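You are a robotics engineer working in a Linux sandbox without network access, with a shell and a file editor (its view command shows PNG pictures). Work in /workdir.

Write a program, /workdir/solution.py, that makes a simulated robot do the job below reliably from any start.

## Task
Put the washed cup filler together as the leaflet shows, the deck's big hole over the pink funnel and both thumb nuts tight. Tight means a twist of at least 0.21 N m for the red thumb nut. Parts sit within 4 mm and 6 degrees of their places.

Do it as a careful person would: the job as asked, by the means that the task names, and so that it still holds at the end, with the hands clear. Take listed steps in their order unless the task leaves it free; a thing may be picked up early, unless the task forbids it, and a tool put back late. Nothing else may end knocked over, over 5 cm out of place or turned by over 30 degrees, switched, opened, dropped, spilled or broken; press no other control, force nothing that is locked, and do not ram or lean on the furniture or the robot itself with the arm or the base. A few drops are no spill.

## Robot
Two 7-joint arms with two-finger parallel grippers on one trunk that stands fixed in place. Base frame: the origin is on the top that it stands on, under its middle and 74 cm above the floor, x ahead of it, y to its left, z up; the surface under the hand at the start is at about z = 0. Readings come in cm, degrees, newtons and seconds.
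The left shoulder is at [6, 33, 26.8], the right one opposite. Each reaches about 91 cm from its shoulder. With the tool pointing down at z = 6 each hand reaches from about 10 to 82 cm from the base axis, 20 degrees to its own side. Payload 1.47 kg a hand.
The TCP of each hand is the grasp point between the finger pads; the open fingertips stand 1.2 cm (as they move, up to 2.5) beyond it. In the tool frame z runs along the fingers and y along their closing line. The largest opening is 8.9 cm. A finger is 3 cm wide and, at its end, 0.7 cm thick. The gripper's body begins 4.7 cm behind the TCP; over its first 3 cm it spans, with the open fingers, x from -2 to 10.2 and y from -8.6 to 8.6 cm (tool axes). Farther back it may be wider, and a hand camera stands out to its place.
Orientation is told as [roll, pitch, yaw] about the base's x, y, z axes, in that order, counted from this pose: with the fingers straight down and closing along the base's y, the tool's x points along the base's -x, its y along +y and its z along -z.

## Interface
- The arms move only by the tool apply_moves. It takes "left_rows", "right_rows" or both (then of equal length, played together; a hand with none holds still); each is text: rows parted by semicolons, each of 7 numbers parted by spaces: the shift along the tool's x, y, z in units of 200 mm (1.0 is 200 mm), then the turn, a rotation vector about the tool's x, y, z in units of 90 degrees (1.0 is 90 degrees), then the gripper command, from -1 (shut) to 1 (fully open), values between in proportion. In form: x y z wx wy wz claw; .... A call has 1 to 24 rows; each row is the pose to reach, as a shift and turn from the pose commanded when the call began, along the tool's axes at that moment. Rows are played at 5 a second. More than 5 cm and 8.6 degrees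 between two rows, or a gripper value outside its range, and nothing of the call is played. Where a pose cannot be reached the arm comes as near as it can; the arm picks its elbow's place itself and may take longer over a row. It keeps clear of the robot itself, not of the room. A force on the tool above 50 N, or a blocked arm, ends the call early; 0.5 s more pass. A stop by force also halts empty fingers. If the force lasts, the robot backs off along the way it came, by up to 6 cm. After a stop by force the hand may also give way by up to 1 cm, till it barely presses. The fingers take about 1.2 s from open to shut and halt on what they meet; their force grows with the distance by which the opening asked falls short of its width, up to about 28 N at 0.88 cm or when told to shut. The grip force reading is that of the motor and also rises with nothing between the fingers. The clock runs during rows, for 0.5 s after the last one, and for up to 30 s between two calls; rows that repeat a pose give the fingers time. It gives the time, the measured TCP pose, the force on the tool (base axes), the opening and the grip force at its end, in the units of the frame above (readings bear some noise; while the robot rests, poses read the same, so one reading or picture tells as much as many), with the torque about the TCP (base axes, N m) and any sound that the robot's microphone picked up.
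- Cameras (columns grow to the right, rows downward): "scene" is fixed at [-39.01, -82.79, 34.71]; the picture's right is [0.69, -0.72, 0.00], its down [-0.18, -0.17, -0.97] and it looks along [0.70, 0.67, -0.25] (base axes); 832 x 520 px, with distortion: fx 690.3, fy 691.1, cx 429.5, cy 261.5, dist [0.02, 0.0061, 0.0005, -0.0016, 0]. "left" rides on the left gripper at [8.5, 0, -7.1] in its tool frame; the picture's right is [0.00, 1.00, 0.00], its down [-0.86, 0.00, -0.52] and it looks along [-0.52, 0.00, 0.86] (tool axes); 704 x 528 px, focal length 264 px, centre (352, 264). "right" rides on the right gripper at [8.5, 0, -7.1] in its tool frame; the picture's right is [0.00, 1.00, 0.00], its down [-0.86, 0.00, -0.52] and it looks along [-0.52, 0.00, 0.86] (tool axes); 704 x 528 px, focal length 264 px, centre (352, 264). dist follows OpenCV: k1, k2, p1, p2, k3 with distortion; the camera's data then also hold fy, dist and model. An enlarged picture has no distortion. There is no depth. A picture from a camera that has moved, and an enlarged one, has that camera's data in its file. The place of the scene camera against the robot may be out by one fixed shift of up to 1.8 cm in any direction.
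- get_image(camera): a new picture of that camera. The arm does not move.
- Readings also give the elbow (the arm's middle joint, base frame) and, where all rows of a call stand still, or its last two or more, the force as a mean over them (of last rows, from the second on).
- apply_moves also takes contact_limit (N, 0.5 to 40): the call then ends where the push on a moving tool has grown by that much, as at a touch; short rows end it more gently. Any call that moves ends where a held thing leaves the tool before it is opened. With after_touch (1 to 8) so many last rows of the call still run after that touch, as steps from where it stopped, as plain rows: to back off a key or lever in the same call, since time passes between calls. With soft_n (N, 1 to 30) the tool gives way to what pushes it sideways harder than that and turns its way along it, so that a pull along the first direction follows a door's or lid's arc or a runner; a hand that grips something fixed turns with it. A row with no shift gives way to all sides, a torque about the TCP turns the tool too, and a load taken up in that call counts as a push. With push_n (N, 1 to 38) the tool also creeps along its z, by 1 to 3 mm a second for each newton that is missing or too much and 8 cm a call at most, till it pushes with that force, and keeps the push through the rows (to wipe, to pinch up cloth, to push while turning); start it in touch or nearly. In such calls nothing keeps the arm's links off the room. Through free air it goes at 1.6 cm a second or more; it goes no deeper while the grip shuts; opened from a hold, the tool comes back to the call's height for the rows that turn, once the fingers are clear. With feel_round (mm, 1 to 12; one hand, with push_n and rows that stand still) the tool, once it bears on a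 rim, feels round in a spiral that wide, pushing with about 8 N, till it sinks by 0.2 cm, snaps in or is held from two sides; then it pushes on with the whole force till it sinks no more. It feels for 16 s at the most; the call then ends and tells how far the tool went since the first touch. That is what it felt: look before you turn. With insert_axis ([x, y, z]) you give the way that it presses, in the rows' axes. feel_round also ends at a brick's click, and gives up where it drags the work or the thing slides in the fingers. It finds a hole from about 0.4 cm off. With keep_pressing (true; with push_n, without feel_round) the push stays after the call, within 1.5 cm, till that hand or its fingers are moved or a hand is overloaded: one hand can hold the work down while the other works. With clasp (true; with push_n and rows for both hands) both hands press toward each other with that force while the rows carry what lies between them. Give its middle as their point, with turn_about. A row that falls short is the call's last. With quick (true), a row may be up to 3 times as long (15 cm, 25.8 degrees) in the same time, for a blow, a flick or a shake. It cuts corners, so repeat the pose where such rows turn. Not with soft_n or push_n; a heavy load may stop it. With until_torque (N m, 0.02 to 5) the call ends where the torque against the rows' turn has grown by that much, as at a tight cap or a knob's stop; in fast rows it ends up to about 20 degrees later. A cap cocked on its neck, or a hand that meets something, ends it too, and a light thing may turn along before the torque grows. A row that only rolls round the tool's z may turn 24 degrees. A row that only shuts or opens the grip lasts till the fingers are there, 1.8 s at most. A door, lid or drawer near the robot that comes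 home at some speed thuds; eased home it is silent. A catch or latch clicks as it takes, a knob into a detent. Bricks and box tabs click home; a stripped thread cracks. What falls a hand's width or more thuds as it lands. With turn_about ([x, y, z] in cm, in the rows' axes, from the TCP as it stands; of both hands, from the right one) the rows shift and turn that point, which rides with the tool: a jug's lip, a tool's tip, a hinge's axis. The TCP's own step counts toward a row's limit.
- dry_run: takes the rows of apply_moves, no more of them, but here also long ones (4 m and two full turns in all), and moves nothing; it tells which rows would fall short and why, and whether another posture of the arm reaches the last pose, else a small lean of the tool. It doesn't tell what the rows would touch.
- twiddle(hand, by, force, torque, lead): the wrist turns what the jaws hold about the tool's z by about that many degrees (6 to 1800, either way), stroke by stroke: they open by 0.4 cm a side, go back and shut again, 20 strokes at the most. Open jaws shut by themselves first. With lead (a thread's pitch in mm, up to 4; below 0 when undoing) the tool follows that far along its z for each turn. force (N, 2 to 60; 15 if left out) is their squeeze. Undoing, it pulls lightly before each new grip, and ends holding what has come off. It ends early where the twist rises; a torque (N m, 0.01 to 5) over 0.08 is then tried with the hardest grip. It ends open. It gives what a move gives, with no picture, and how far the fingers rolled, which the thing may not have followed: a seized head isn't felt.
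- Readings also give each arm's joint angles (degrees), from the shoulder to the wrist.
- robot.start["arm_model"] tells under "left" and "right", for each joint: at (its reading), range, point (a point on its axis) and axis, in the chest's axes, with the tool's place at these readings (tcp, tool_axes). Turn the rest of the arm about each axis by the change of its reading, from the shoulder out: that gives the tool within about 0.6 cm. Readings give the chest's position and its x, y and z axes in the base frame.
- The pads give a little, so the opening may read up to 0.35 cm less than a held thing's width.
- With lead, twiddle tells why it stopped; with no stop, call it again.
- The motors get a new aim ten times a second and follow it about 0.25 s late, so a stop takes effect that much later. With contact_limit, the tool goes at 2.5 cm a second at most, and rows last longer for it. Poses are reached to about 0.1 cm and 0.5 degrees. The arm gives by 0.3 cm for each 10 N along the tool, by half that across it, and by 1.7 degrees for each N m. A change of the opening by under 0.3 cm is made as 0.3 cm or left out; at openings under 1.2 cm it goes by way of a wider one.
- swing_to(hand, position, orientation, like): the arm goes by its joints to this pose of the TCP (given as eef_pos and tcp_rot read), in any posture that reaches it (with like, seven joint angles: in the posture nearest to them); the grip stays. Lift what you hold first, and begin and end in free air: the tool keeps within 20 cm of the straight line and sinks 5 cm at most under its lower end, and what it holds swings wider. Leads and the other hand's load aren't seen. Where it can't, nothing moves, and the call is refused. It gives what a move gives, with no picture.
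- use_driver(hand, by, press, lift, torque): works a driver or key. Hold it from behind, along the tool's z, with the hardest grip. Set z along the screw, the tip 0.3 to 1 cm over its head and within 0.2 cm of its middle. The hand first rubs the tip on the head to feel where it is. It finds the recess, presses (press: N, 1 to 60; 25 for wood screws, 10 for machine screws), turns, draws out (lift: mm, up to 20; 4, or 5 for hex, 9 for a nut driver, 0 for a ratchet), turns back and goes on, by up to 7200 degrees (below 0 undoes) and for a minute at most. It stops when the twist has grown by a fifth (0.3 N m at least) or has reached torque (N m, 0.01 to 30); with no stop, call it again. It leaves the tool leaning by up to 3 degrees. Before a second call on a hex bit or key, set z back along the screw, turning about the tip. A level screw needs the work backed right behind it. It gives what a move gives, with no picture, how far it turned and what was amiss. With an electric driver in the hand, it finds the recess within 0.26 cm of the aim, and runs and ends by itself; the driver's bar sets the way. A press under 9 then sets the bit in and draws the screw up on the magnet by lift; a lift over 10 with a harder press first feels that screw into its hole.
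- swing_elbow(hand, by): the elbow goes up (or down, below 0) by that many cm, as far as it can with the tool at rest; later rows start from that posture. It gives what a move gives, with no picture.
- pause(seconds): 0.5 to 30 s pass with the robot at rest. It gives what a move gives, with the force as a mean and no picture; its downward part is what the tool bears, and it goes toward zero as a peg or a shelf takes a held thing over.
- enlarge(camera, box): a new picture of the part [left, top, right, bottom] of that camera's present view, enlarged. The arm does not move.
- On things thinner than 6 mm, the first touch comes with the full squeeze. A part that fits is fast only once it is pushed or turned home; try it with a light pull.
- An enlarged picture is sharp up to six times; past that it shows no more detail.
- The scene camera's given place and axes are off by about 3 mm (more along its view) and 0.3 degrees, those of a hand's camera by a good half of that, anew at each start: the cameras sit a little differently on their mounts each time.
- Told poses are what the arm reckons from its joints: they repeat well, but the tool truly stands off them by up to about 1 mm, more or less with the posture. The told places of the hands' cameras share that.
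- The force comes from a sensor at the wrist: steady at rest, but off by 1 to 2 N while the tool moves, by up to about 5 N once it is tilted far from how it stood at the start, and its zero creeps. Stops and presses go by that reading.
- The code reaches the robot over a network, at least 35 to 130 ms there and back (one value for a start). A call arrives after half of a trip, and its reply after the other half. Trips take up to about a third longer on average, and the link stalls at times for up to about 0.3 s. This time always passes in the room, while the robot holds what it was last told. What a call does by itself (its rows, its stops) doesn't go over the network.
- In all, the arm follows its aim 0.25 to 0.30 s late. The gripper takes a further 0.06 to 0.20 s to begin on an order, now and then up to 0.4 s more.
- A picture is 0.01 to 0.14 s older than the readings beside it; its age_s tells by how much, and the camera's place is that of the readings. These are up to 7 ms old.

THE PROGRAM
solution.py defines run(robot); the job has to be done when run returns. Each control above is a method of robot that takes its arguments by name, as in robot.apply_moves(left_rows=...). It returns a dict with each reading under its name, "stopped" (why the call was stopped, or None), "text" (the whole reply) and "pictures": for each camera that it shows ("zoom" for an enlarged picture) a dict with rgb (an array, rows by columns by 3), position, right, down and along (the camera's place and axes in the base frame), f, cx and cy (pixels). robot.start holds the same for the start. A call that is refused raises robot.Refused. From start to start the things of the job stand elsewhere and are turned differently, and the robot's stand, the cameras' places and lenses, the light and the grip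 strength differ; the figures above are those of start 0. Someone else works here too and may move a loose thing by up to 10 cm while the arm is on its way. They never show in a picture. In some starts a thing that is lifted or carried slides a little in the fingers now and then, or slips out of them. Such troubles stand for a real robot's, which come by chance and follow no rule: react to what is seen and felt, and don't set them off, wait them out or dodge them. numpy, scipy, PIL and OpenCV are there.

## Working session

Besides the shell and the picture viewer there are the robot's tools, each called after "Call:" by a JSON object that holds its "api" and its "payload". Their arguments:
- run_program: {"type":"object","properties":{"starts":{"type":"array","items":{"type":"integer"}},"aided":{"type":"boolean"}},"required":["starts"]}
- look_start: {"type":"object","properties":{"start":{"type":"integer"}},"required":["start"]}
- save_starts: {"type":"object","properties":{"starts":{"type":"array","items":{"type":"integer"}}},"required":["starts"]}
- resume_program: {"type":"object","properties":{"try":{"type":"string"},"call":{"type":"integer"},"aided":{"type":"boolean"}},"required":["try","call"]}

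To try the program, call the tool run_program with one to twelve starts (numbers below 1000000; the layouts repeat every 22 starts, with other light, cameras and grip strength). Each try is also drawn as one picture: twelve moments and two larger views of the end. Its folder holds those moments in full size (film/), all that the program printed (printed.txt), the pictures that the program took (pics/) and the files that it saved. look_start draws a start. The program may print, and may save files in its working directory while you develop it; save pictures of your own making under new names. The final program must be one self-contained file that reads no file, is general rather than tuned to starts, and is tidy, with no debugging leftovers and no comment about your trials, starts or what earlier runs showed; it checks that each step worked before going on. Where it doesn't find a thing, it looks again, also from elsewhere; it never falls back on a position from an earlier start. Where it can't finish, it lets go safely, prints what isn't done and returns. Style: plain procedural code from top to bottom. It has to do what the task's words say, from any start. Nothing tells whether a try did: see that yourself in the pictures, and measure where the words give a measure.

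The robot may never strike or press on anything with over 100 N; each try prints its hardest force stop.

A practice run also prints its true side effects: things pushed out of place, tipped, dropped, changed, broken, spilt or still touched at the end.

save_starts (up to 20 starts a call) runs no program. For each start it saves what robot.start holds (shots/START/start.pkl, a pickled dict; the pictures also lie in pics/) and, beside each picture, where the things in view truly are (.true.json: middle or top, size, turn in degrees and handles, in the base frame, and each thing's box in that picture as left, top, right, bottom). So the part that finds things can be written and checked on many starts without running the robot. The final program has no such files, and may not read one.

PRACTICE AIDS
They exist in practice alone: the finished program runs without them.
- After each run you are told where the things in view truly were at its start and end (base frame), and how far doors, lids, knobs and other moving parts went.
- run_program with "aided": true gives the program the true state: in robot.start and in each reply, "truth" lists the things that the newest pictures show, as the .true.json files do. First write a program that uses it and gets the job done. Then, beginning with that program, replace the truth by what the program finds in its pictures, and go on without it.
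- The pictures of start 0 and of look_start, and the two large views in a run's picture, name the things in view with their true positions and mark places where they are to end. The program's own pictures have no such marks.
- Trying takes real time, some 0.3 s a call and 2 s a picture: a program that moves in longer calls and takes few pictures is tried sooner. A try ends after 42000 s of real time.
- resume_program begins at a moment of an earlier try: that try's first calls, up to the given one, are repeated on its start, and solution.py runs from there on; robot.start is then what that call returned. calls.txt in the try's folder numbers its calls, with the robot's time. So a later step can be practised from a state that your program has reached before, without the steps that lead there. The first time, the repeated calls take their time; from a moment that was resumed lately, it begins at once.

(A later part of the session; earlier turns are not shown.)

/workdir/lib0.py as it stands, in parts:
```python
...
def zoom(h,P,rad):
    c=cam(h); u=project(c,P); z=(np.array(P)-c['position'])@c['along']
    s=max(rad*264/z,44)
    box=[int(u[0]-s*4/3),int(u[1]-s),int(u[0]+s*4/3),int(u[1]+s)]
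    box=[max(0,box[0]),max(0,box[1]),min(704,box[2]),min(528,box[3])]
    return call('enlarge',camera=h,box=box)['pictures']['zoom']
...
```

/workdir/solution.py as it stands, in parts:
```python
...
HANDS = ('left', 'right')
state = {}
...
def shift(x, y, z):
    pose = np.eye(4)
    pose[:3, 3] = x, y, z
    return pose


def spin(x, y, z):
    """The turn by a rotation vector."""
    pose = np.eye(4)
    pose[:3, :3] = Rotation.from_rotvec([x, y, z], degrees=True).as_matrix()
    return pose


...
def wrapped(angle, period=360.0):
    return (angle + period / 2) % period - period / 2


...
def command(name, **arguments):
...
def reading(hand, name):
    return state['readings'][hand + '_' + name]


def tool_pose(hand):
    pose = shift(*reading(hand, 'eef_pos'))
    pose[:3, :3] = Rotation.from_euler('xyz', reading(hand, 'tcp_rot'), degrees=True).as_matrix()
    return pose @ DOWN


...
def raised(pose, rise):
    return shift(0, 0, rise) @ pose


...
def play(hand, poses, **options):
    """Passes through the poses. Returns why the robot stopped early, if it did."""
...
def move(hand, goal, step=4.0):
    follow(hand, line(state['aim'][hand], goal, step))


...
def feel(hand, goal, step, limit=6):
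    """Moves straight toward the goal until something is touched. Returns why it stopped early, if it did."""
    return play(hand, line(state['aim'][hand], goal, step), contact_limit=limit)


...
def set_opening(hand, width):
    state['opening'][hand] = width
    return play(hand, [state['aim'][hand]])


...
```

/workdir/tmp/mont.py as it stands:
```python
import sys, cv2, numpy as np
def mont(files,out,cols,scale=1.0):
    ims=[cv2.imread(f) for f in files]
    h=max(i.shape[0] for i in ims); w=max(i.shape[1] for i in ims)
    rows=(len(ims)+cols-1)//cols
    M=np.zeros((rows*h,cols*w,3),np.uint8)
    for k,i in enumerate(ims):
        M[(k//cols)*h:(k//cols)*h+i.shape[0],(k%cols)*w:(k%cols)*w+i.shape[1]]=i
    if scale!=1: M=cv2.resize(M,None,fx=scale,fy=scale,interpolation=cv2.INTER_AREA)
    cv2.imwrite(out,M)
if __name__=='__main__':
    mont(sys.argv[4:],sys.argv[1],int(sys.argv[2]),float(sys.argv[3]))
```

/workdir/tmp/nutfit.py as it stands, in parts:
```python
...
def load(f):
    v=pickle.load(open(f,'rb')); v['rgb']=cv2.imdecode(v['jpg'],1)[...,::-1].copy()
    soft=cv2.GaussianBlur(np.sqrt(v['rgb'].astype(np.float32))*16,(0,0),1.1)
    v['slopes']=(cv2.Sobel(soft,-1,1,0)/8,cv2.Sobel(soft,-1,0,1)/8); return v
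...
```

View /workdir/tmp/m.png

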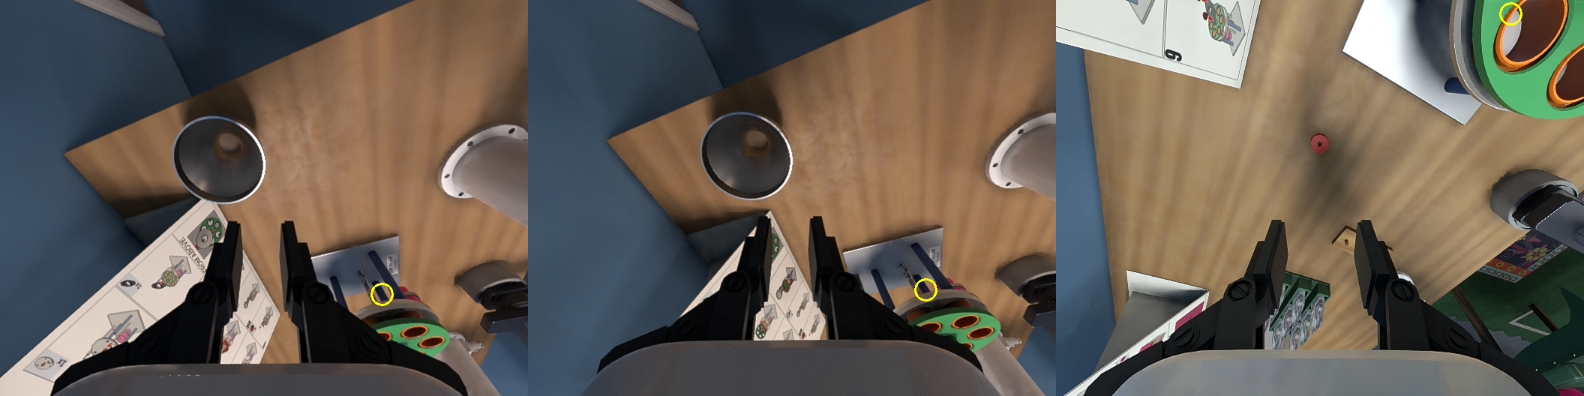

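View /workdir/tmp/m2.png

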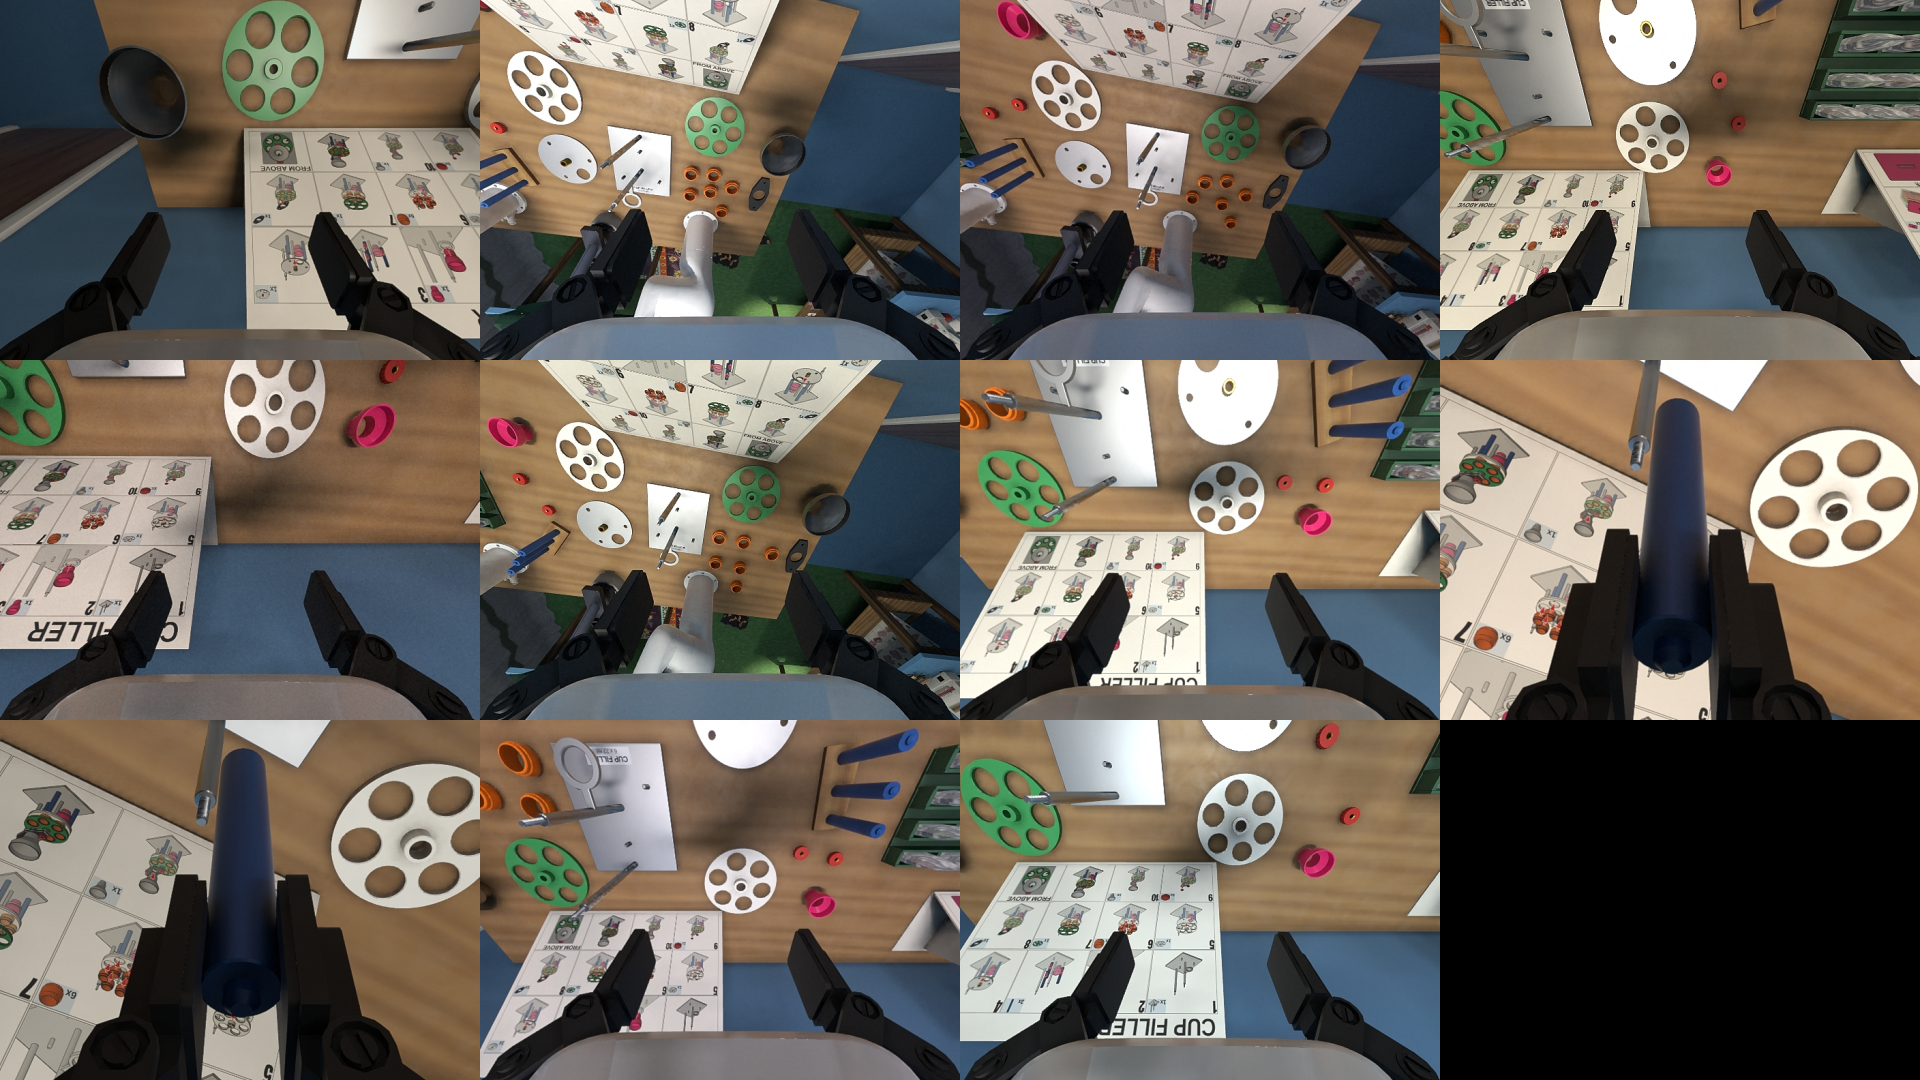

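```bash
cd /workdir && sed -n 55,135p runs/042_start17/calls.txt | awk '{printf "%s:%s:%s ", $1,$2,substr($4,1,5)}'; echo; python3 - <<'EOF'
import json, glob
for s,n in ((17,(55,150)),(15,(55,100))):
    print(s)
    for f in sorted(glob.glob('runs/042_start%d/pics/*zoom.json'%s)):
        k=int(f.split('/')[-1][:3])
        if n[0]<=k<=n[1]:
            c=json.load(open(f)); print(k,[round(v) for v in c['position']],round(c['f']),end='; ')
    print()
EOF
cp old/solution_final_v5.py solution.py; cat >> solution.py <<'EOF'


def run(robot):
    hand = 'left'
    state.update(robot=robot, readings=robot.start)
    state.update(aim={hand: tool_pose(hand)}, opening={hand: 4.4})
    top = tool_pose(hand)
    for dx in (0, -10.4):
        move(hand, shift(dx, 0, 0) @ top)
        feel(hand, shift(dx, 0, 21.45 - top[2, 3]) @ top, 0.5)
        set_opening(hand, 0)
        zero = command('pause', seconds=0.6)[hand + '_wrist_torque'][2]; y0 = reading(hand, 'tcp_rot')[2]; out = []
        for k in range(14):
            play(hand, [state['aim'][hand] @ spin(0, 0, 1.0)] * 2)
            t = reading(hand, 'wrist_torque')[2] - zero; out.append((round(wrapped(reading(hand, 'tcp_rot')[2] - y0), 1), round(t, 2)))
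            if abs(t) > 0.3: break
        print('VERIFY', reading(hand, 'eef_pos'), reading(hand, 'grip_width'), out)
        set_opening(hand, 4.4)
        move(hand, shift(dx, 0, 0) @ top)
EOF
```

```text
55:85.7:apply 56:85.8:enlar 57:87.1:apply 58:88.9:apply 59:90.8:apply 60:92.4:apply 61:93.5:apply 62:98.1:apply 63:98.2:enlar 64:98.5:enlar 65:100.0:apply 66:101.4:apply 67:103.0:pause 68:108.2:apply 69:108.3:enlar 70:110.8:apply 71:113.3:apply 72:114.3:apply 73:116.3:apply 74:118.1:swing 75:118.2:dry_r 76:118.2:dry_r 77:119.1:swing 78:119.2:dry_r 79:119.3:dry_r 80:120.2:swing 81:120.3:dry_r 82:120.4:dry_r 83:121.3:swing 84:121.4:dry_r 85:121.5:dry_r 86:122.4:swing 87:122.5:dry_r 88:122.5:dry_r 89:123.4:swing 90:123.5:dry_r 91:123.6:dry_r 92:124.5:swing 93:124.6:dry_r 94:124.7:dry_r 95:125.6:swing 96:125.7:dry_r 97:125.8:dry_r 98:126.7:swing 99:126.8:dry_r 100:126.9:dry_r 101:127.8:swing 102:127.8:dry_r 103:127.9:dry_r 104:128.8:swing 105:128.9:dry_r 106:129.0:dry_r 107:129.9:swing 108:130.0:dry_r 109:130.1:dry_r 110:131.0:swing 111:131.1:dry_r 112:131.2:dry_r 113:132.1:swing 114:132.2:dry_r 115:132.3:dry_r 116:133.2:swing 117:133.3:dry_r 118:133.3:dry_r 119:134.2:swing 120:134.3:dry_r 121:134.4:dry_r 122:135.3:swing 123:135.4:dry_r 124:138.4:apply 125:138.5:enlar 126:140.5:apply 127:140.6:enlar 128:141.9:apply 129:143.7:apply 130:145.6:apply 131:147.2:apply 132:148.2:apply 133:152.4:apply 134:152.5:enlar 135:152.8:enlar 
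17
55 [44, -11, 36] 659; 58 [44, -20, 36] 602; 67 [54, 21, 32] 264; 69 [54, 21, 16] 946; 78 [31, -23, 35] 766; 79 [31, -23, 35] 547; 85 [54, 21, 17] 770; 145 [48, 26, 32] 264; 147 [48, 26, 16] 946; 
15
57 [43, -6, 36] 576; 66 [54, 27, 32] 264; 68 [54, 26, 16] 951; 80 [52, 10, 49] 264; 81 [52, 10, 49] 1572; 82 [52, 10, 49] 1581; 83 [52, 10, 49] 1572; 84 [52, 10, 49] 1581; 86 [57, 27, 49] 1472; 87 [57, 27, 49] 1496; 88 [57, 27, 49] 1572; 89 [57, 27, 49] 1581; 93 [55, 12, 30] 264; 95 [55, 12, 15] 915; 
```

Call:
{"api": "resume_program", "payload": {"try": "042_start21", "call": 525}}

```text
start 21: the program ran to its end; ended at 1110 s after 40 calls; force stops 0; side effects: none; picture: runs/043_start21/film.png
truly, at the start (base frame, cm): filler frame middle [29.4, -13.0, 9.9], turned -90.0 degrees; filler funnel middle [49.1, 23.6, 2.6], turned -57.0 degrees; filler leg middle [15.0, 23.7, 7.2], turned -96.0 degrees; filler leg middle [19.4, 23.3, 7.2], turned -96.0 degrees; filler leg middle [23.8, 22.8, 7.2], turned -96.0 degrees; filler deck middle [24.3, 8.5, 1.3], turned -50.0 degrees; cup wheel middle [43.0, 9.0, 1.1], turned -78.0 degrees; portion tube middle [13.9, -21.3, 1.4], turned -76.0 degrees; portion tube middle [17.7, -31.7, 1.4], turned -73.0 degrees; portion tube middle [12.1, -43.2, 1.4], turned -121.0 degrees; portion tube middle [26.1, -26.7, 1.4], turned -108.0 degrees; portion tube middle [25.9, -33.8, 1.4], turned -69.0 degrees; portion tube middle [22.6, -41.1, 1.4], turned -72.0 degrees; cover wheel middle [41.0, -32.6, 1.0], turned -65.0 degrees; hopper bridge middle [24.5, -51.2, 0.5], turned -108.0 degrees; filler hopper middle [47.0, -49.9, 4.9], turned -80.0 degrees
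truly, at the end (base frame, cm): filler frame middle [29.4, -13.0, 9.9], turned -90.0 degrees; filler funnel middle [22.6, -13.1, 9.6], turned -64.0 degrees; filler leg middle [24.7, -18.4, 7.0], turned -116.0 degrees; filler leg middle [34.0, -13.0, 7.0], turned 124.0 degrees; filler deck middle [27.8, -13.0, 13.8], turned -90.0 degrees; cup wheel middle [27.9, -13.1, 14.2], turned -90.0 degrees; portion tube middle [22.7, -13.1, 14.6], turned -119.0 degrees; portion tube middle [25.2, -17.6, 14.6], turned -134.0 degrees; portion tube middle [30.5, -17.5, 14.6], turned -40.0 degrees; portion tube middle [33.0, -13.0, 14.6], turned -83.0 degrees; portion tube middle [25.3, -8.6, 14.6], turned -32.0 degrees; cover wheel middle [27.8, -12.9, 16.3], turned 30.0 degrees; hopper bridge middle [33.1, -13.0, 18.0], turned -90.0 degrees; filler hopper middle [47.0, -49.9, 4.9], turned -80.0 degrees; red thumb nut middle [38.2, -13.0, 19.2], turned 46.0 degrees; red thumb nut middle [27.8, -13.0, 19.2], turned 22.0 degrees
VERIFY [38.21, -12.92, 21.43] 2.88 [(-0.6, 0.17), (-2.0, 0.08), (-2.8, 0.05), (-3.7, 0.14), (-4.8, 0.1), (-5.8, 0.08), (-6.9, 0.06), (-7.7, 0.09), (-9.1, 0.05), (-10.0, 0.09), (-10.9, 0.0), (-11.8, 0.06), (-13.0, 0.03), (-14.0, -0.09)]
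VERIFY [27.85, -12.95, 21.48] 2.76 [(-0.8, 0.08), (-1.7, 0.05), (-2.6, 0.07), (-3.5, 0.08), (-4.6, 0.01), (-5.6, 0.06), (-6.6, 0.02), (-7.6, 0.0), (-8.9, -0.02), (-9.9, 0.01), (-10.6, 0.15), (-11.4, 0.17), (-12.5, 0.12), (-13.3, 0.26)]
```

```bash
cd /workdir && cp old/solution_final_v5.py solution.py && md5sum solution.py runs/042_start21/solution.py
```

```text
2b4703611cb3c933f69d3d5be4bbc5bc  solution.py
2b4703611cb3c933f69d3d5be4bbc5bc  runs/042_start21/solution.py
```

```bash
cd /workdir; grep -h VERIFY runs/*/log.txt | cut -c1-260 | head -6; cp old/solution_final_v5.py solution.py; cat >> solution.py <<'EOF'


def run(robot):
    hand = 'left'
    state.update(robot=robot, readings=robot.start)
    state.update(aim={hand: tool_pose(hand)}, opening={hand: 4.4})
    top = tool_pose(hand)
    for dx in (0, -10.4):
        move(hand, shift(dx, 0, 0) @ top)
        feel(hand, shift(dx, 0, 21.3 - top[2, 3]) @ top, 0.5)
        set_opening(hand, 0)
        zero = command('pause', seconds=0.6)[hand + '_wrist_torque'][2]; y0 = reading(hand, 'tcp_rot')[2]
        print('NUT', reading(hand, 'eef_pos'), 'width', reading(hand, 'grip_width'), 'grip', reading(hand, 'grip_force'), 'zero', zero)
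        stopped = play(hand, [state['aim'][hand] @ spin(0, 0, 2.0 * k) for k in range(1, 13)], until_torque=0.25)
        print(' turn', round(wrapped(reading(hand, 'tcp_rot')[2] - y0), 1), 'torque', round(reading(hand, 'wrist_torque')[2] - zero, 2), (stopped or 'no stop')[:150])
        set_opening(hand, 4.4)
        move(hand, shift(dx, 0, 0) @ top)
EOF
```

```text
VERIFY [(-1.0, 0.32)]
VERIFY [(-1.0, 0.24), (-2.5, 0.34)]
```

Call:
{"api": "resume_program", "payload": {"try": "042_start21", "call": 525}}

```text
start 21: the program ran to its end; ended at 1087 s after 14 calls; force stops 0; side effects: none; picture: runs/044_start21/film.png
truly, at the start (base frame, cm): filler frame middle [29.4, -13.0, 9.9], turned -90.0 degrees; filler funnel middle [49.1, 23.6, 2.6], turned -57.0 degrees; filler leg middle [15.0, 23.7, 7.2], turned -96.0 degrees; filler leg middle [19.4, 23.3, 7.2], turned -96.0 degrees; filler leg middle [23.8, 22.8, 7.2], turned -96.0 degrees; filler deck middle [24.3, 8.5, 1.3], turned -50.0 degrees; cup wheel middle [43.0, 9.0, 1.1], turned -78.0 degrees; portion tube middle [13.9, -21.3, 1.4], turned -76.0 degrees; portion tube middle [17.7, -31.7, 1.4], turned -73.0 degrees; portion tube middle [12.1, -43.2, 1.4], turned -121.0 degrees; portion tube middle [26.1, -26.7, 1.4], turned -108.0 degrees; portion tube middle [25.9, -33.8, 1.4], turned -69.0 degrees; portion tube middle [22.6, -41.1, 1.4], turned -72.0 degrees; cover wheel middle [41.0, -32.6, 1.0], turned -65.0 degrees; hopper bridge middle [24.5, -51.2, 0.5], turned -108.0 degrees; filler hopper middle [47.0, -49.9, 4.9], turned -80.0 degrees
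truly, at the end (base frame, cm): filler frame middle [29.4, -13.0, 9.9], turned -90.0 degrees; filler funnel middle [22.6, -13.1, 9.6], turned -64.0 degrees; filler leg middle [24.7, -18.4, 7.0], turned -116.0 degrees; filler leg middle [34.0, -13.0, 7.0], turned 124.0 degrees; filler deck middle [27.8, -13.0, 13.8], turned -90.0 degrees; cup wheel middle [27.9, -13.1, 14.2], turned -90.0 degrees; portion tube middle [22.7, -13.1, 14.6], turned -119.0 degrees; portion tube middle [25.2, -17.6, 14.6], turned -134.0 degrees; portion tube middle [30.5, -17.5, 14.6], turned -40.0 degrees; portion tube middle [33.0, -13.0, 14.6], turned -83.0 degrees; portion tube middle [30.5, -8.6, 14.6], turned -17.0 degrees; portion tube middle [25.3, -8.6, 14.6], turned -32.0 degrees; cover wheel middle [27.8, -12.9, 16.3], turned 30.0 degrees; hopper bridge middle [33.1, -13.0, 18.0], turned -90.0 degrees; filler hopper middle [47.0, -49.9, 4.9], turned -80.0 degrees; red thumb nut middle [38.2, -13.0, 19.2], turned 47.0 degrees
NUT [38.24, -12.95, 21.33] width 2.88 grip 25.3 zero -0.05
 turn -23.7 torque 0.36 no stop
NUT [27.78, -12.95, 21.29] width 2.88 grip 25.1 zero 0.09
 turn -11.9 torque -0.21 stopped in row 8 (left hand): the torque grew by the amount asked; the commanded pose is now the measured one
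```

```bash
cd /workdir && cp old/solution_final_v5.py solution.py && md5sum solution.py runs/042_start21/solution.py; P=runs/042_start17/pics; Q=runs/042_start15/pics; python3 tmp/mont.py tmp/m.png 4 0.55 $P/067_zoom.png $P/078_zoom.png $P/085_zoom.png $P/145_zoom.png $Q/066_zoom.png $Q/068_zoom.png $Q/080_zoom.png $Q/093_zoom.png; sed -n 135,215p runs/042_start17/calls.txt | awk '{printf "%s:%s ", $1,substr($4,1,5)}'
```

```text
2b4703611cb3c933f69d3d5be4bbc5bc  solution.py
2b4703611cb3c933f69d3d5be4bbc5bc  runs/042_start21/solution.py
135:enlar 136:apply 137:apply 138:enlar 139:apply 140:apply 141:apply 142:apply 143:apply 144:apply 145:pause 146:apply 147:apply 148:apply 149:apply 150:apply 151:dry_r 152:apply 153:enlar 154:enlar 155:pause 156:swing 157:apply 158:enlar 159:enlar 160:enlar 161:enlar 162:enlar 163:enlar 164:apply 165:enlar 166:enlar 167:enlar 168:enlar 169:enlar 170:dry_r 171:apply 172:enlar 173:apply 174:enlar 175:apply 176:apply 177:apply 178:apply 179:apply 180:apply 181:enlar 182:enlar 183:apply 184:apply 185:enlar 186:apply 187:apply 188:apply 189:apply 190:enlar 191:dry_r 192:apply 193:enlar 194:apply 195:enlar 196:apply 197:apply 198:apply 199:apply 200:apply 201:apply 202:enlar 203:enlar 204:apply 205:apply 206:enlar 207:apply 208:apply 209:apply 210:apply 211:enlar 212:dry_r 213:apply 214:enlar 215:apply 
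```

View /workdir/tmp/m.png

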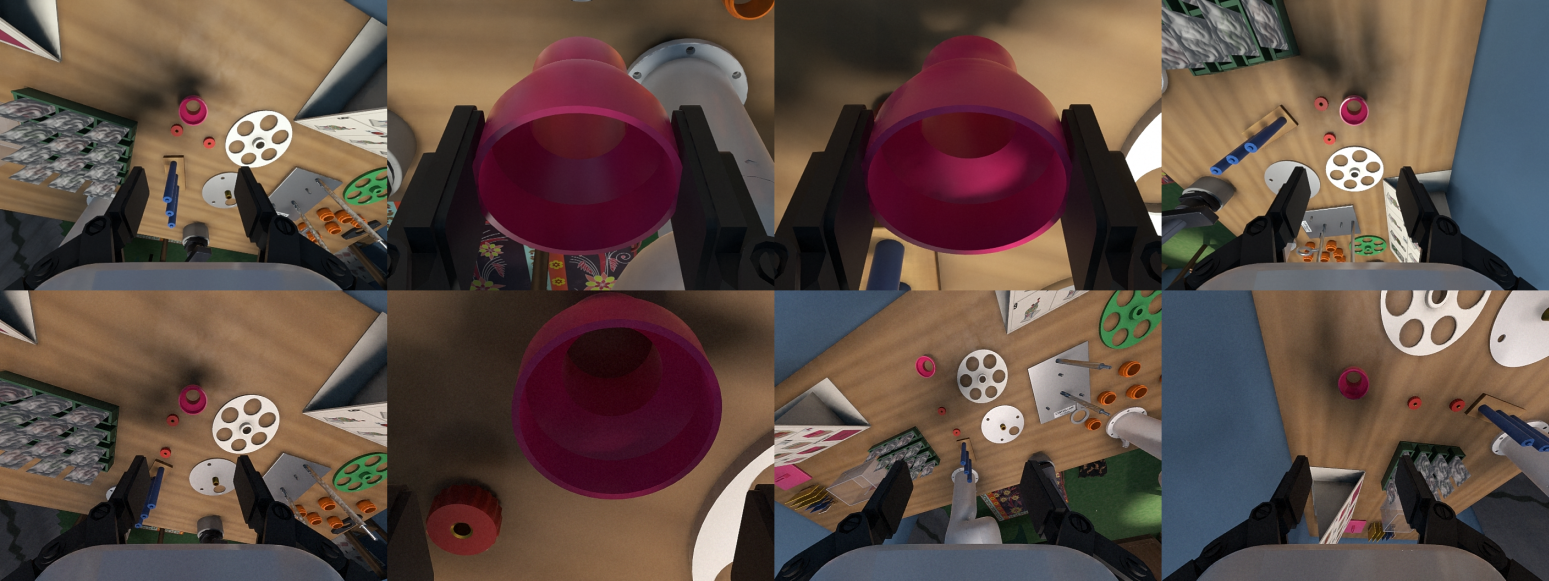

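```bash
cd /workdir && cp old/solution_final_v5.py solution.py; cat >> solution.py <<'EOF'


def nuts(hand):
    reply = command('get_image', camera=hand)
    return [{k: v for k, v in t.items() if 'box' not in k and k != 'name'} for t in reply.get('truth', []) if 'nut' in str(t)]


def run(robot):
    hand = 'left'
    state.update(robot=robot, readings=robot.start)
    state.update(aim={hand: tool_pose(hand)}, opening={hand: 4.4})
    top = tool_pose(hand)
    for dx in (0, -10.4):
        move(hand, shift(dx, 0, 0) @ top)
        low = shift(dx, 0, 21.4 - top[2, 3]) @ top
        feel(hand, low, 0.5)
        print('NUT', dx, str(nuts(hand))[:260])
        for torque in (0.22, 0.27, 0.35, 0.45):
            reply = command('twiddle', hand=hand, by=90, force=15, lead=1.0, torque=torque)
            state['aim'][hand] = tool_pose(hand)
            set_opening(hand, 4.4)
            move(hand, low)
            print(' ', torque, (reply['stopped'] or 'no stop')[:60], reply['fingers rolled'], str(nuts(hand))[:260])
        move(hand, shift(dx, 0, 0) @ top)
EOF
```

```text
(no output)
```

Call:
{"api": "resume_program", "payload": {"try": "042_start21", "call": 525, "aided": true}}

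```text
start 21: the program ran to its end; ended at 1206 s after 40 calls; force stops 0; side effects: none; picture: runs/045_start21/film.png
truly, at the start (base frame, cm): filler frame middle [29.4, -13.0, 9.9], turned -90.0 degrees; filler funnel middle [49.1, 23.6, 2.6], turned -57.0 degrees; filler leg middle [15.0, 23.7, 7.2], turned -96.0 degrees; filler leg middle [19.4, 23.3, 7.2], turned -96.0 degrees; filler leg middle [23.8, 22.8, 7.2], turned -96.0 degrees; filler deck middle [24.3, 8.5, 1.3], turned -50.0 degrees; cup wheel middle [43.0, 9.0, 1.1], turned -78.0 degrees; portion tube middle [13.9, -21.3, 1.4], turned -76.0 degrees; portion tube middle [17.7, -31.7, 1.4], turned -73.0 degrees; portion tube middle [12.1, -43.2, 1.4], turned -121.0 degrees; portion tube middle [26.1, -26.7, 1.4], turned -108.0 degrees; portion tube middle [25.9, -33.8, 1.4], turned -69.0 degrees; portion tube middle [22.6, -41.1, 1.4], turned -72.0 degrees; cover wheel middle [41.0, -32.6, 1.0], turned -65.0 degrees; hopper bridge middle [24.5, -51.2, 0.5], turned -108.0 degrees; filler hopper middle [47.0, -49.9, 4.9], turned -80.0 degrees
truly, at the end (base frame, cm): filler frame middle [29.4, -13.0, 9.9], turned -90.0 degrees; filler funnel middle [22.6, -13.1, 9.6], turned -64.0 degrees; filler leg middle [24.7, -18.4, 7.0], turned -116.0 degrees; filler leg middle [34.0, -13.0, 7.0], turned 124.0 degrees; filler deck middle [27.8, -13.0, 13.8], turned -90.0 degrees; cup wheel middle [27.9, -13.1, 14.2], turned -90.0 degrees; portion tube middle [22.7, -13.1, 14.6], turned -119.0 degrees; portion tube middle [25.2, -17.6, 14.6], turned -134.0 degrees; portion tube middle [30.5, -17.5, 14.6], turned -40.0 degrees; portion tube middle [33.0, -13.0, 14.6], turned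 -83.0 degrees; portion tube middle [30.5, -8.6, 14.6], turned -17.0 degrees; portion tube middle [25.3, -8.6, 14.6], turned -32.0 degrees; cover wheel middle [27.8, -12.9, 16.3], turned 30.0 degrees; hopper bridge middle [33.1, -13.0, 18.0], turned -90.0 degrees; filler hopper middle [47.0, -49.9, 4.9], turned -80.0 degrees; red thumb nut middle [38.2, -13.0, 19.2], turned 43.0 degrees
NUT 0 [{'centre': [38.2, -13.0, 19.2], 'size': [2.9, 2.8, 1.5], 'yaw': 47.0, 'tilt': 0, 'foot_top_z': [18.5, 20.0]}]
  0.22 the twist at the wrist rose to the torque asked for 21.0 [{'centre': [38.2, -13.0, 19.2], 'size': [2.9, 2.8, 1.5], 'yaw': 45.0, 'tilt': 0, 'foot_top_z': [18.5, 20.0]}]
  0.27 the twist at the wrist rose to the torque asked for 28.0 [{'centre': [38.2, -13.0, 19.2], 'size': [2.9, 2.8, 1.5], 'yaw': 44.0, 'tilt': 0, 'foot_top_z': [18.5, 20.0]}]
  0.35 the twist at the wrist rose to the torque asked for 62.0 [{'centre': [38.2, -13.0, 19.2], 'size': [2.9, 2.8, 1.5], 'yaw': 43.0, 'tilt': 0, 'foot_top_z': [18.5, 20.0]}]
  0.45 the twist at the wrist rose to the torque asked for 58.0 [{'centre': [38.2, -13.0, 19.2], 'size': [2.9, 2.8, 1.5], 'yaw': 43.0, 'tilt': 0, 'foot_top_z': [18.5, 20.0]}]
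NUT -10.4 [{'centre': [38.2, -13.0, 19.2], 'size': [2.9, 2.8, 1.5], 'yaw': 43.0, 'tilt': 0, 'foot_top_z': [18.5, 20.0]}]
  0.22 the twist at the wrist rose to the torque asked for 1.0 [{'centre': [38.2, -13.0, 19.2], 'size': [2.9, 2.8, 1.5], 'yaw': 43.0, 'tilt': 0, 'foot_top_z': [18.5, 20.0]}]
  0.27 the twist at the wrist rose to the torque asked for 12.0 [{'centre': [38.2, -13.0, 19.2], 'size': [2.9, 2.8, 1.5], 'yaw': 43.0, 'tilt': 0, 'foot_top_z': [18.5, 20.0]}]
  0.35 the twist at the wrist rose to the torque asked for 11.0 [{'centre': [38.2, -13.0, 19.2], 'size': [2.9, 2.8, 1.5], 'yaw': 43.0, 'tilt': 0, 'foot_top_z': [18.5, 20.0]}]
  0.45 no stop 90.0 [{'centre': [38.2, -13.0, 19.2], 'size': [2.9, 2.8, 1.5], 'yaw': 43.0, 'tilt': 0, 'foot_top_z': [18.5, 20.0]}]
```

```bash
cd /workdir && cp old/solution_final_v5.py solution.py && md5sum solution.py runs/042_start21/solution.py; python3 - <<'EOF'
import json, glob, subprocess
fs=[]
for f in sorted(glob.glob('runs/042_start17/pics/*zoom.json')):
    k=int(f.split('/')[-1][:3]); c=json.load(open(f))
    if 145<=k<=200: print(k,[round(v) for v in c['position']],round(c['f']),end='; '); fs.append((k,c['f'],f[:-4]+'png'))
wide=[i for i,(k,f,n) in enumerate(fs) if f<300]
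pick=[fs[wide[0]][2],fs[wide[1]][2],fs[wide[1]+1][2],fs[wide[2]][2]]
subprocess.run(['python3','tmp/mont.py','tmp/m.png','4','0.6']+pick); print(pick)
EOF
```

```text
2b4703611cb3c933f69d3d5be4bbc5bc  solution.py
2b4703611cb3c933f69d3d5be4bbc5bc  runs/042_start21/solution.py
145 [48, 26, 32] 264; 147 [48, 26, 16] 946; 156 [30, -19, 35] 777; 157 [30, -19, 35] 539; 160 [30, -19, 23] 614; 178 [33, -22, 31] 264; 179 [33, -22, 31] 1253; 184 [30, -9, 49] 264; 185 [30, -9, 49] 1581; 186 [30, -9, 49] 1581; 187 [30, -9, 49] 1581; 188 [30, -9, 49] 1581; 189 [30, -9, 49] 1581; 191 [39, -27, 49] 1581; 192 [39, -27, 49] 1581; 193 [39, -27, 49] 1581; 194 [39, -27, 49] 1581; 195 [39, -27, 49] 1581; 199 [33, -22, 31] 264; ['runs/042_start17/pics/145_zoom.png', 'runs/042_start17/pics/178_zoom.png', 'runs/042_start17/pics/179_zoom.png', 'runs/042_start17/pics/184_zoom.png']
```

View /workdir/tmp/m.png

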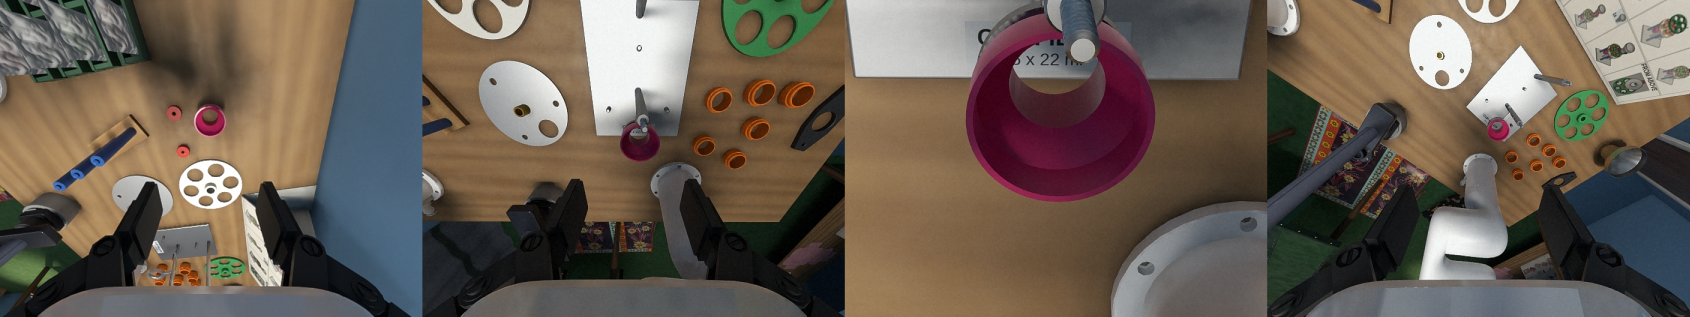

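```bash
cd /workdir && cp old/solution_final_v5.py solution.py; cat > tmp/nuttest.py <<'EOF'


def nuts(hand):
    reply = command('get_image', camera=hand)
    return [t['yaw'] for t in reply.get('truth', []) if 'nut' in str(t) and t['centre'][0] > 33 and t['centre'][2] > 15]


def run(robot):
    hand = 'left'
    state.update(robot=robot, readings=robot.start)
    state.update(aim={hand: tool_pose(hand)}, opening={hand: 4.4})
    top = tool_pose(hand)
    low = raised(top, 21.4 - top[2, 3])
    feel(hand, low, 0.5)
    zero = command('pause', seconds=0.6)[hand + '_wrist_torque'][2]
    y0 = reading(hand, 'tcp_rot')[2]
    def tell(picture=True):
        t, f = reading(hand, 'wrist_torque')[2] - zero, reading(hand, 'force')
        return '%.0f:%s:%.2f' % (wrapped(reading(hand, 'tcp_rot')[2] - y0), nuts(hand) if picture else '', t)
    set_opening(hand, 0)
    out = [tell()]
    for k in range(16):
        play(hand, [state['aim'][hand] @ spin(0, 0, -1.0 * j) for j in range(1, 6)])
        out.append(tell())
    print('UNDO', ' '.join(out), reading(hand, 'grip_width'), reading(hand, 'force'))
    out = []
    for k in range(34):
        play(hand, [state['aim'][hand] @ spin(0, 0, 1.0 * j) for j in range(1, 4)])
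        out.append(tell())
    print('DO', ' '.join(out), reading(hand, 'grip_width'), reading(hand, 'force'))
    set_opening(hand, 4.4)
    move(hand, top)
EOF
cat tmp/nuttest.py >> solution.py
```

```text
(no output)
```

Call:
{"api": "resume_program", "payload": {"try": "042_start21", "call": 525, "aided": true}}

```text
start 21: the program ran to its end; ended at 1144 s after 106 calls; force stops 0; side effects: none; picture: runs/046_start21/film.png
truly, at the start (base frame, cm): filler frame middle [29.4, -13.0, 9.9], turned -90.0 degrees; filler funnel middle [49.1, 23.6, 2.6], turned -57.0 degrees; filler leg middle [15.0, 23.7, 7.2], turned -96.0 degrees; filler leg middle [19.4, 23.3, 7.2], turned -96.0 degrees; filler leg middle [23.8, 22.8, 7.2], turned -96.0 degrees; filler deck middle [24.3, 8.5, 1.3], turned -50.0 degrees; cup wheel middle [43.0, 9.0, 1.1], turned -78.0 degrees; portion tube middle [13.9, -21.3, 1.4], turned -76.0 degrees; portion tube middle [17.7, -31.7, 1.4], turned -73.0 degrees; portion tube middle [12.1, -43.2, 1.4], turned -121.0 degrees; portion tube middle [26.1, -26.7, 1.4], turned -108.0 degrees; portion tube middle [25.9, -33.8, 1.4], turned -69.0 degrees; portion tube middle [22.6, -41.1, 1.4], turned -72.0 degrees; cover wheel middle [41.0, -32.6, 1.0], turned -65.0 degrees; hopper bridge middle [24.5, -51.2, 0.5], turned -108.0 degrees; filler hopper middle [47.0, -49.9, 4.9], turned -80.0 degrees
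truly, at the end (base frame, cm): filler frame middle [29.4, -13.0, 9.9], turned -90.0 degrees; filler funnel middle [22.6, -13.1, 9.6], turned -64.0 degrees; filler leg middle [24.7, -18.4, 7.0], turned -116.0 degrees; filler leg middle [34.0, -13.0, 7.0], turned 124.0 degrees; filler deck middle [27.8, -13.0, 13.8], turned -90.0 degrees; cup wheel middle [27.9, -13.1, 14.2], turned -90.0 degrees; portion tube middle [22.7, -13.1, 14.6], turned -119.0 degrees; portion tube middle [25.2, -17.6, 14.6], turned -134.0 degrees; portion tube middle [30.5, -17.5, 14.6], turned -40.0 degrees; portion tube middle [33.0, -13.0, 14.6], turned -83.0 degrees; portion tube middle [25.3, -8.6, 14.6], turned -32.0 degrees; cover wheel middle [27.8, -12.9, 16.3], turned 30.0 degrees; hopper bridge middle [33.1, -13.0, 18.0], turned -90.0 degrees; filler hopper middle [47.0, -49.9, 4.9], turned -80.0 degrees; red thumb nut middle [38.2, -13.0, 19.2], turned 44.0 degrees; red thumb nut middle [27.8, -13.0, 19.2], turned 22.0 degrees
UNDO 0:[47.0]:-0.10 5:[47.0]:-0.11 10:[47.0]:-0.09 14:[48.0]:-0.34 19:[53.0]:-0.27 25:[58.0]:-0.21 30:[63.0]:-0.12 35:[68.0]:-0.07 40:[73.0]:0.01 45:[78.0]:-0.02 50:[83.0]:-0.02 55:[88.0]:-0.03 60:[93.0]:0.01 65:[98.0]:-0.02 70:[]:-0.03 75:[]:-0.02 80:[]:-0.01 2.76 [-0.3, -1.8, 0.6]
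DO 77:[]:0.01 74:[]:0.02 71:[]:0.01 68:[]:0.01 65:[]:0.02 62:[96.0]:0.02 59:[93.0]:0.01 56:[89.0]:0.02 53:[86.0]:0.00 50:[84.0]:0.01 47:[81.0]:0.03 44:[78.0]:-0.02 41:[75.0]:0.01 38:[72.0]:0.05 35:[69.0]:0.09 32:[66.0]:0.12 29:[63.0]:0.06 26:[61.0]:0.21 23:[58.0]:0.25 20:[55.0]:0.27 17:[53.0]:0.25 15:[51.0]:0.38 12:[48.0]:0.29 9:[46.0]:0.46 6:[45.0]:0.41 2:[44.0]:0.38 -1:[44.0]:0.33 -4:[44.0]:0.29 -7:[44.0]:0.28 -10:[44.0]:0.21 -13:[44.0]:0.14 -16:[44.0]:0.13 -19:[44.0]:0.11 -22:[44.0]:0.05 2.84 [-0.7, -1.7, 0.4]
```

```bash
cd /workdir && cp old/solution_final_v5.py solution.py && md5sum solution.py
```

```text
2b4703611cb3c933f69d3d5be4bbc5bc  solution.py
```

```bash
cd /workdir && cp old/solution_final_v5.py solution.py; cat > tmp/nuttest2.py <<'EOF'


def run(robot):
    state.update(robot=robot, readings=robot.start)
    hand = min(HANDS, key=lambda h: tool_pose(h)[2, 3])
    state.update(aim={hand: tool_pose(hand)}, opening={hand: 4.4})
    top = tool_pose(hand)
    for dx in (0, -10.4):
        move(hand, shift(dx, 0, 0) @ top)
        feel(hand, shift(dx, 0, 21.4 - top[2, 3]) @ top, 0.5)
        zero = command('pause', seconds=0.6)[hand + '_wrist_torque'][2]
        set_opening(hand, 0)
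        out = []
        for k in range(20):
            play(hand, [state['aim'][hand] @ spin(0, 0, -1.0 * j) for j in range(1, 4)])
            out.append('%d' % round(-100 * (reading(hand, 'wrist_torque')[2] - zero)))
        print('UNDO', hand, reading(hand, 'grip_width'), ' '.join(out))
        set_opening(hand, 4.4)
        move(hand, raised(state['aim'][hand], 5))
        move(hand, shift(dx, 0, 0) @ top)
EOF
cat tmp/nuttest2.py >> solution.py; for s in 12 13 14 15 16 17 18 19 20 21; do n=$(grep twiddle runs/042_start$s/calls.txt | tail -1 | cut -d' ' -f1); echo $s $((n+2)) $(sed -n "$((n+1)),$((n+3))p" runs/042_start$s/calls.txt | cut -d' ' -f4); done
```

```text
12 427 apply_moves apply_moves enlarge
13 422 apply_moves apply_moves enlarge
14 470 apply_moves apply_moves enlarge
15 453 apply_moves apply_moves enlarge
16 521 apply_moves apply_moves enlarge
17 544 apply_moves apply_moves enlarge
18 425 apply_moves apply_moves enlarge
19 442 apply_moves apply_moves enlarge
20 519 apply_moves apply_moves enlarge
21 525 apply_moves apply_moves enlarge
```

Call:
{"api": "resume_program", "payload": {"try": "042_start21", "call": 525}}

```text
start 21: the program ran to its end; ended at 1133 s after 54 calls; force stops 0; side effects: none; picture: runs/047_start21/film.png
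truly, at the start (base frame, cm): filler frame middle [29.4, -13.0, 9.9], turned -90.0 degrees; filler funnel middle [49.1, 23.6, 2.6], turned -57.0 degrees; filler leg middle [15.0, 23.7, 7.2], turned -96.0 degrees; filler leg middle [19.4, 23.3, 7.2], turned -96.0 degrees; filler leg middle [23.8, 22.8, 7.2], turned -96.0 degrees; filler deck middle [24.3, 8.5, 1.3], turned -50.0 degrees; cup wheel middle [43.0, 9.0, 1.1], turned -78.0 degrees; portion tube middle [13.9, -21.3, 1.4], turned -76.0 degrees; portion tube middle [17.7, -31.7, 1.4], turned -73.0 degrees; portion tube middle [12.1, -43.2, 1.4], turned -121.0 degrees; portion tube middle [26.1, -26.7, 1.4], turned -108.0 degrees; portion tube middle [25.9, -33.8, 1.4], turned -69.0 degrees; portion tube middle [22.6, -41.1, 1.4], turned -72.0 degrees; cover wheel middle [41.0, -32.6, 1.0], turned -65.0 degrees; hopper bridge middle [24.5, -51.2, 0.5], turned -108.0 degrees; filler hopper middle [47.0, -49.9, 4.9], turned -80.0 degrees
truly, at the end (base frame, cm): filler frame middle [29.4, -13.0, 9.9], turned -90.0 degrees; filler funnel middle [22.6, -13.1, 9.6], turned -64.0 degrees; filler leg middle [24.7, -18.4, 7.0], turned -116.0 degrees; filler leg middle [34.0, -13.0, 7.0], turned 124.0 degrees; filler deck middle [27.8, -13.0, 13.8], turned -90.0 degrees; cup wheel middle [27.9, -13.1, 14.2], turned -90.0 degrees; portion tube middle [22.7, -13.1, 14.6], turned -119.0 degrees; portion tube middle [25.2, -17.6, 14.6], turned -134.0 degrees; portion tube middle [30.5, -17.5, 14.6], turned -40.0 degrees; portion tube middle [33.0, -13.0, 14.6], turned -83.0 degrees; portion tube middle [30.5, -8.6, 14.6], turned -17.0 degrees; portion tube middle [25.3, -8.6, 14.6], turned -31.0 degrees; cover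 wheel middle [27.8, -12.9, 16.3], turned 30.0 degrees; hopper bridge middle [33.1, -13.0, 18.0], turned -90.0 degrees; filler hopper middle [47.0, -49.9, 4.9], turned -80.0 degrees; red thumb nut middle [38.2, -13.0, 19.3], turned 93.0 degrees
UNDO left 2.76 13 6 2 21 32 27 24 23 11 11 13 10 1 2 5 4 4 3 -2 3
UNDO left 2.8 23 25 19 18 -4 7 -1 18 39 36 27 23 19 18 16 12 8 -1 -2 3
```

```bash
cd /workdir && cp old/solution_final_v5.py solution.py && md5sum solution.py
```

```text
2b4703611cb3c933f69d3d5be4bbc5bc  solution.py
```

```bash
cd /workdir && cp old/solution_final_v5.py solution.py && cat tmp/nuttest2.py >> solution.py
```

```text
(no output)
```

Call:
{"api": "resume_program", "payload": {"try": "042_start12", "call": 427}}

```text
start 12: the program ran to its end; ended at 1019 s after 54 calls; force stops 0; side effects: none; picture: runs/048_start12/film.png
truly, at the start (base frame, cm): filler frame middle [26.8, -12.9, 9.9], turned -90.0 degrees; filler funnel middle [58.5, 17.0, 2.6], turned -88.0 degrees; filler leg middle [14.8, 23.0, 7.2], turned -71.0 degrees; filler leg middle [18.9, 24.4, 7.2], turned -71.0 degrees; filler leg middle [23.1, 25.8, 7.2], turned -71.0 degrees; filler deck middle [24.3, 8.5, 1.3], turned -50.0 degrees; cup wheel middle [43.0, 9.0, 1.1], turned -78.0 degrees; portion tube middle [19.1, -28.1, 1.4], turned -87.0 degrees; portion tube middle [21.5, -34.3, 1.4], turned -93.0 degrees; portion tube middle [27.0, -27.7, 1.4], turned -92.0 degrees; portion tube middle [27.7, -34.4, 1.4], turned -90.0 degrees; portion tube middle [24.0, -40.8, 1.4], turned -79.0 degrees; cover wheel middle [41.0, -32.6, 1.0], turned -65.0 degrees; hopper bridge middle [22.0, -50.5, 0.5], turned -93.0 degrees; filler hopper middle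 [39.9, -49.4, 4.9], turned -89.0 degrees; red thumb nut middle [31.5, 24.0, 0.8], turned 60.0 degrees
truly, at the end (base frame, cm): filler frame middle [26.8, -12.9, 9.9], turned -90.0 degrees; filler funnel middle [20.0, -12.9, 9.6], turned -170.0 degrees; filler leg middle [22.1, -18.3, 7.0], turned -91.0 degrees; filler leg middle [22.1, -7.6, 7.0], turned -11.0 degrees; filler leg middle [31.4, -12.9, 7.0], turned 119.0 degrees; filler deck middle [25.2, -12.9, 13.8], turned -89.0 degrees; cup wheel middle [25.2, -12.9, 14.2], turned -89.0 degrees; portion tube middle [22.6, -17.5, 14.6], turned 33.0 degrees; portion tube middle [19.9, -13.0, 14.6], turned -22.0 degrees; portion tube middle [27.9, -17.4, 14.6], turned -53.0 degrees; portion tube middle [27.7, -8.5, 14.6], turned 28.0 degrees; portion tube middle [30.3, -12.9, 14.6], turned -43.0 degrees; portion tube middle [22.6, -8.4, 14.6], turned -27.0 degrees; cover wheel middle [25.2, -12.8, 16.3], turned -30.0 degrees; hopper bridge middle [30.4, -12.8, 18.0], turned -89.0 degrees; filler hopper middle [39.9, -49.4, 4.9], turned -89.0 degrees
UNDO left 2.77 25 30 27 20 11 17 4 11 6 7 3 2 2 1 2 1 0 2 1 2
UNDO left 2.77 36 22 23 11 12 13 5 8 3 3 0 3 2 0 -3 2 -1 1 1 1
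```

Call:
{"api": "resume_program", "payload": {"try": "042_start13", "call": 422}}

```text
start 13: the program ran to its end; ended at 989 s after 54 calls; force stops 0; side effects: none; picture: runs/049_start13/film.png
truly, at the start (base frame, cm): filler frame middle [29.4, -23.0, 9.9], turned -90.0 degrees; filler funnel middle [56.5, 3.8, 2.6], turned -73.0 degrees; filler leg middle [19.5, 14.1, 7.2], turned -78.0 degrees; filler leg middle [23.8, 15.1, 7.2], turned -78.0 degrees; filler leg middle [28.1, 16.0, 7.2], turned -78.0 degrees; filler deck middle [24.3, -1.5, 1.3], turned -50.0 degrees; cup wheel middle [43.1, -0.5, 1.1], turned -85.0 degrees; portion tube middle [19.3, -35.5, 1.4], turned -87.0 degrees; portion tube middle [18.3, -45.7, 1.4], turned -83.0 degrees; portion tube middle [10.5, -50.8, 1.4], turned -107.0 degrees; portion tube middle [25.8, -38.5, 1.4], turned -93.0 degrees; portion tube middle [27.2, -45.0, 1.4], turned -88.0 degrees; portion tube middle [23.2, -52.4, 1.4], turned -64.0 degrees; cover wheel middle [41.0, -42.6, 1.0], turned -65.0 degrees; hopper bridge middle [25.1, -62.3, 0.5], turned -95.0 degrees; filler hopper middle [43.6, -59.2, 4.9], turned -94.0 degrees
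truly, at the end (base frame, cm): filler frame middle [29.4, -23.0, 9.9], turned -90.0 degrees; filler funnel middle [22.5, -23.0, 9.6], turned -153.0 degrees; filler leg middle [24.7, -28.4, 7.0], turned -137.0 degrees; filler leg middle [24.7, -17.6, 7.0], turned -17.0 degrees; filler leg middle [34.0, -23.0, 7.0], turned -98.0 degrees; filler deck middle [27.8, -23.0, 13.8], turned -90.0 degrees; cup wheel middle [27.7, -23.0, 14.2], turned -89.0 degrees; portion tube middle [30.4, -27.5, 14.6], turned -7.0 degrees; portion tube middle [25.1, -27.5, 14.6], turned 38.0 degrees; portion tube middle [22.5, -23.1, 14.6], turned 37.0 degrees; portion tube middle [25.0, -18.5, 14.6], turned -61.0 degrees; portion tube middle [30.2, -18.4, 14.6], turned -76.0 degrees; portion tube middle [32.9, -22.9, 14.6], turned 17.0 degrees; cover wheel middle [27.7, -22.9, 16.3], turned -29.0 degrees; hopper bridge middle [33.0, -22.9, 18.0], turned -90.0 degrees; filler hopper middle [43.6, -59.2, 4.9], turned -94.0 degrees
UNDO right 2.76 35 30 30 25 21 16 12 0 7 7 -4 -2 4 -2 3 2 -2 3 3 3
UNDO right 2.76 18 15 10 4 2 28 32 24 19 15 12 12 9 8 7 3 3 3 0 2
```

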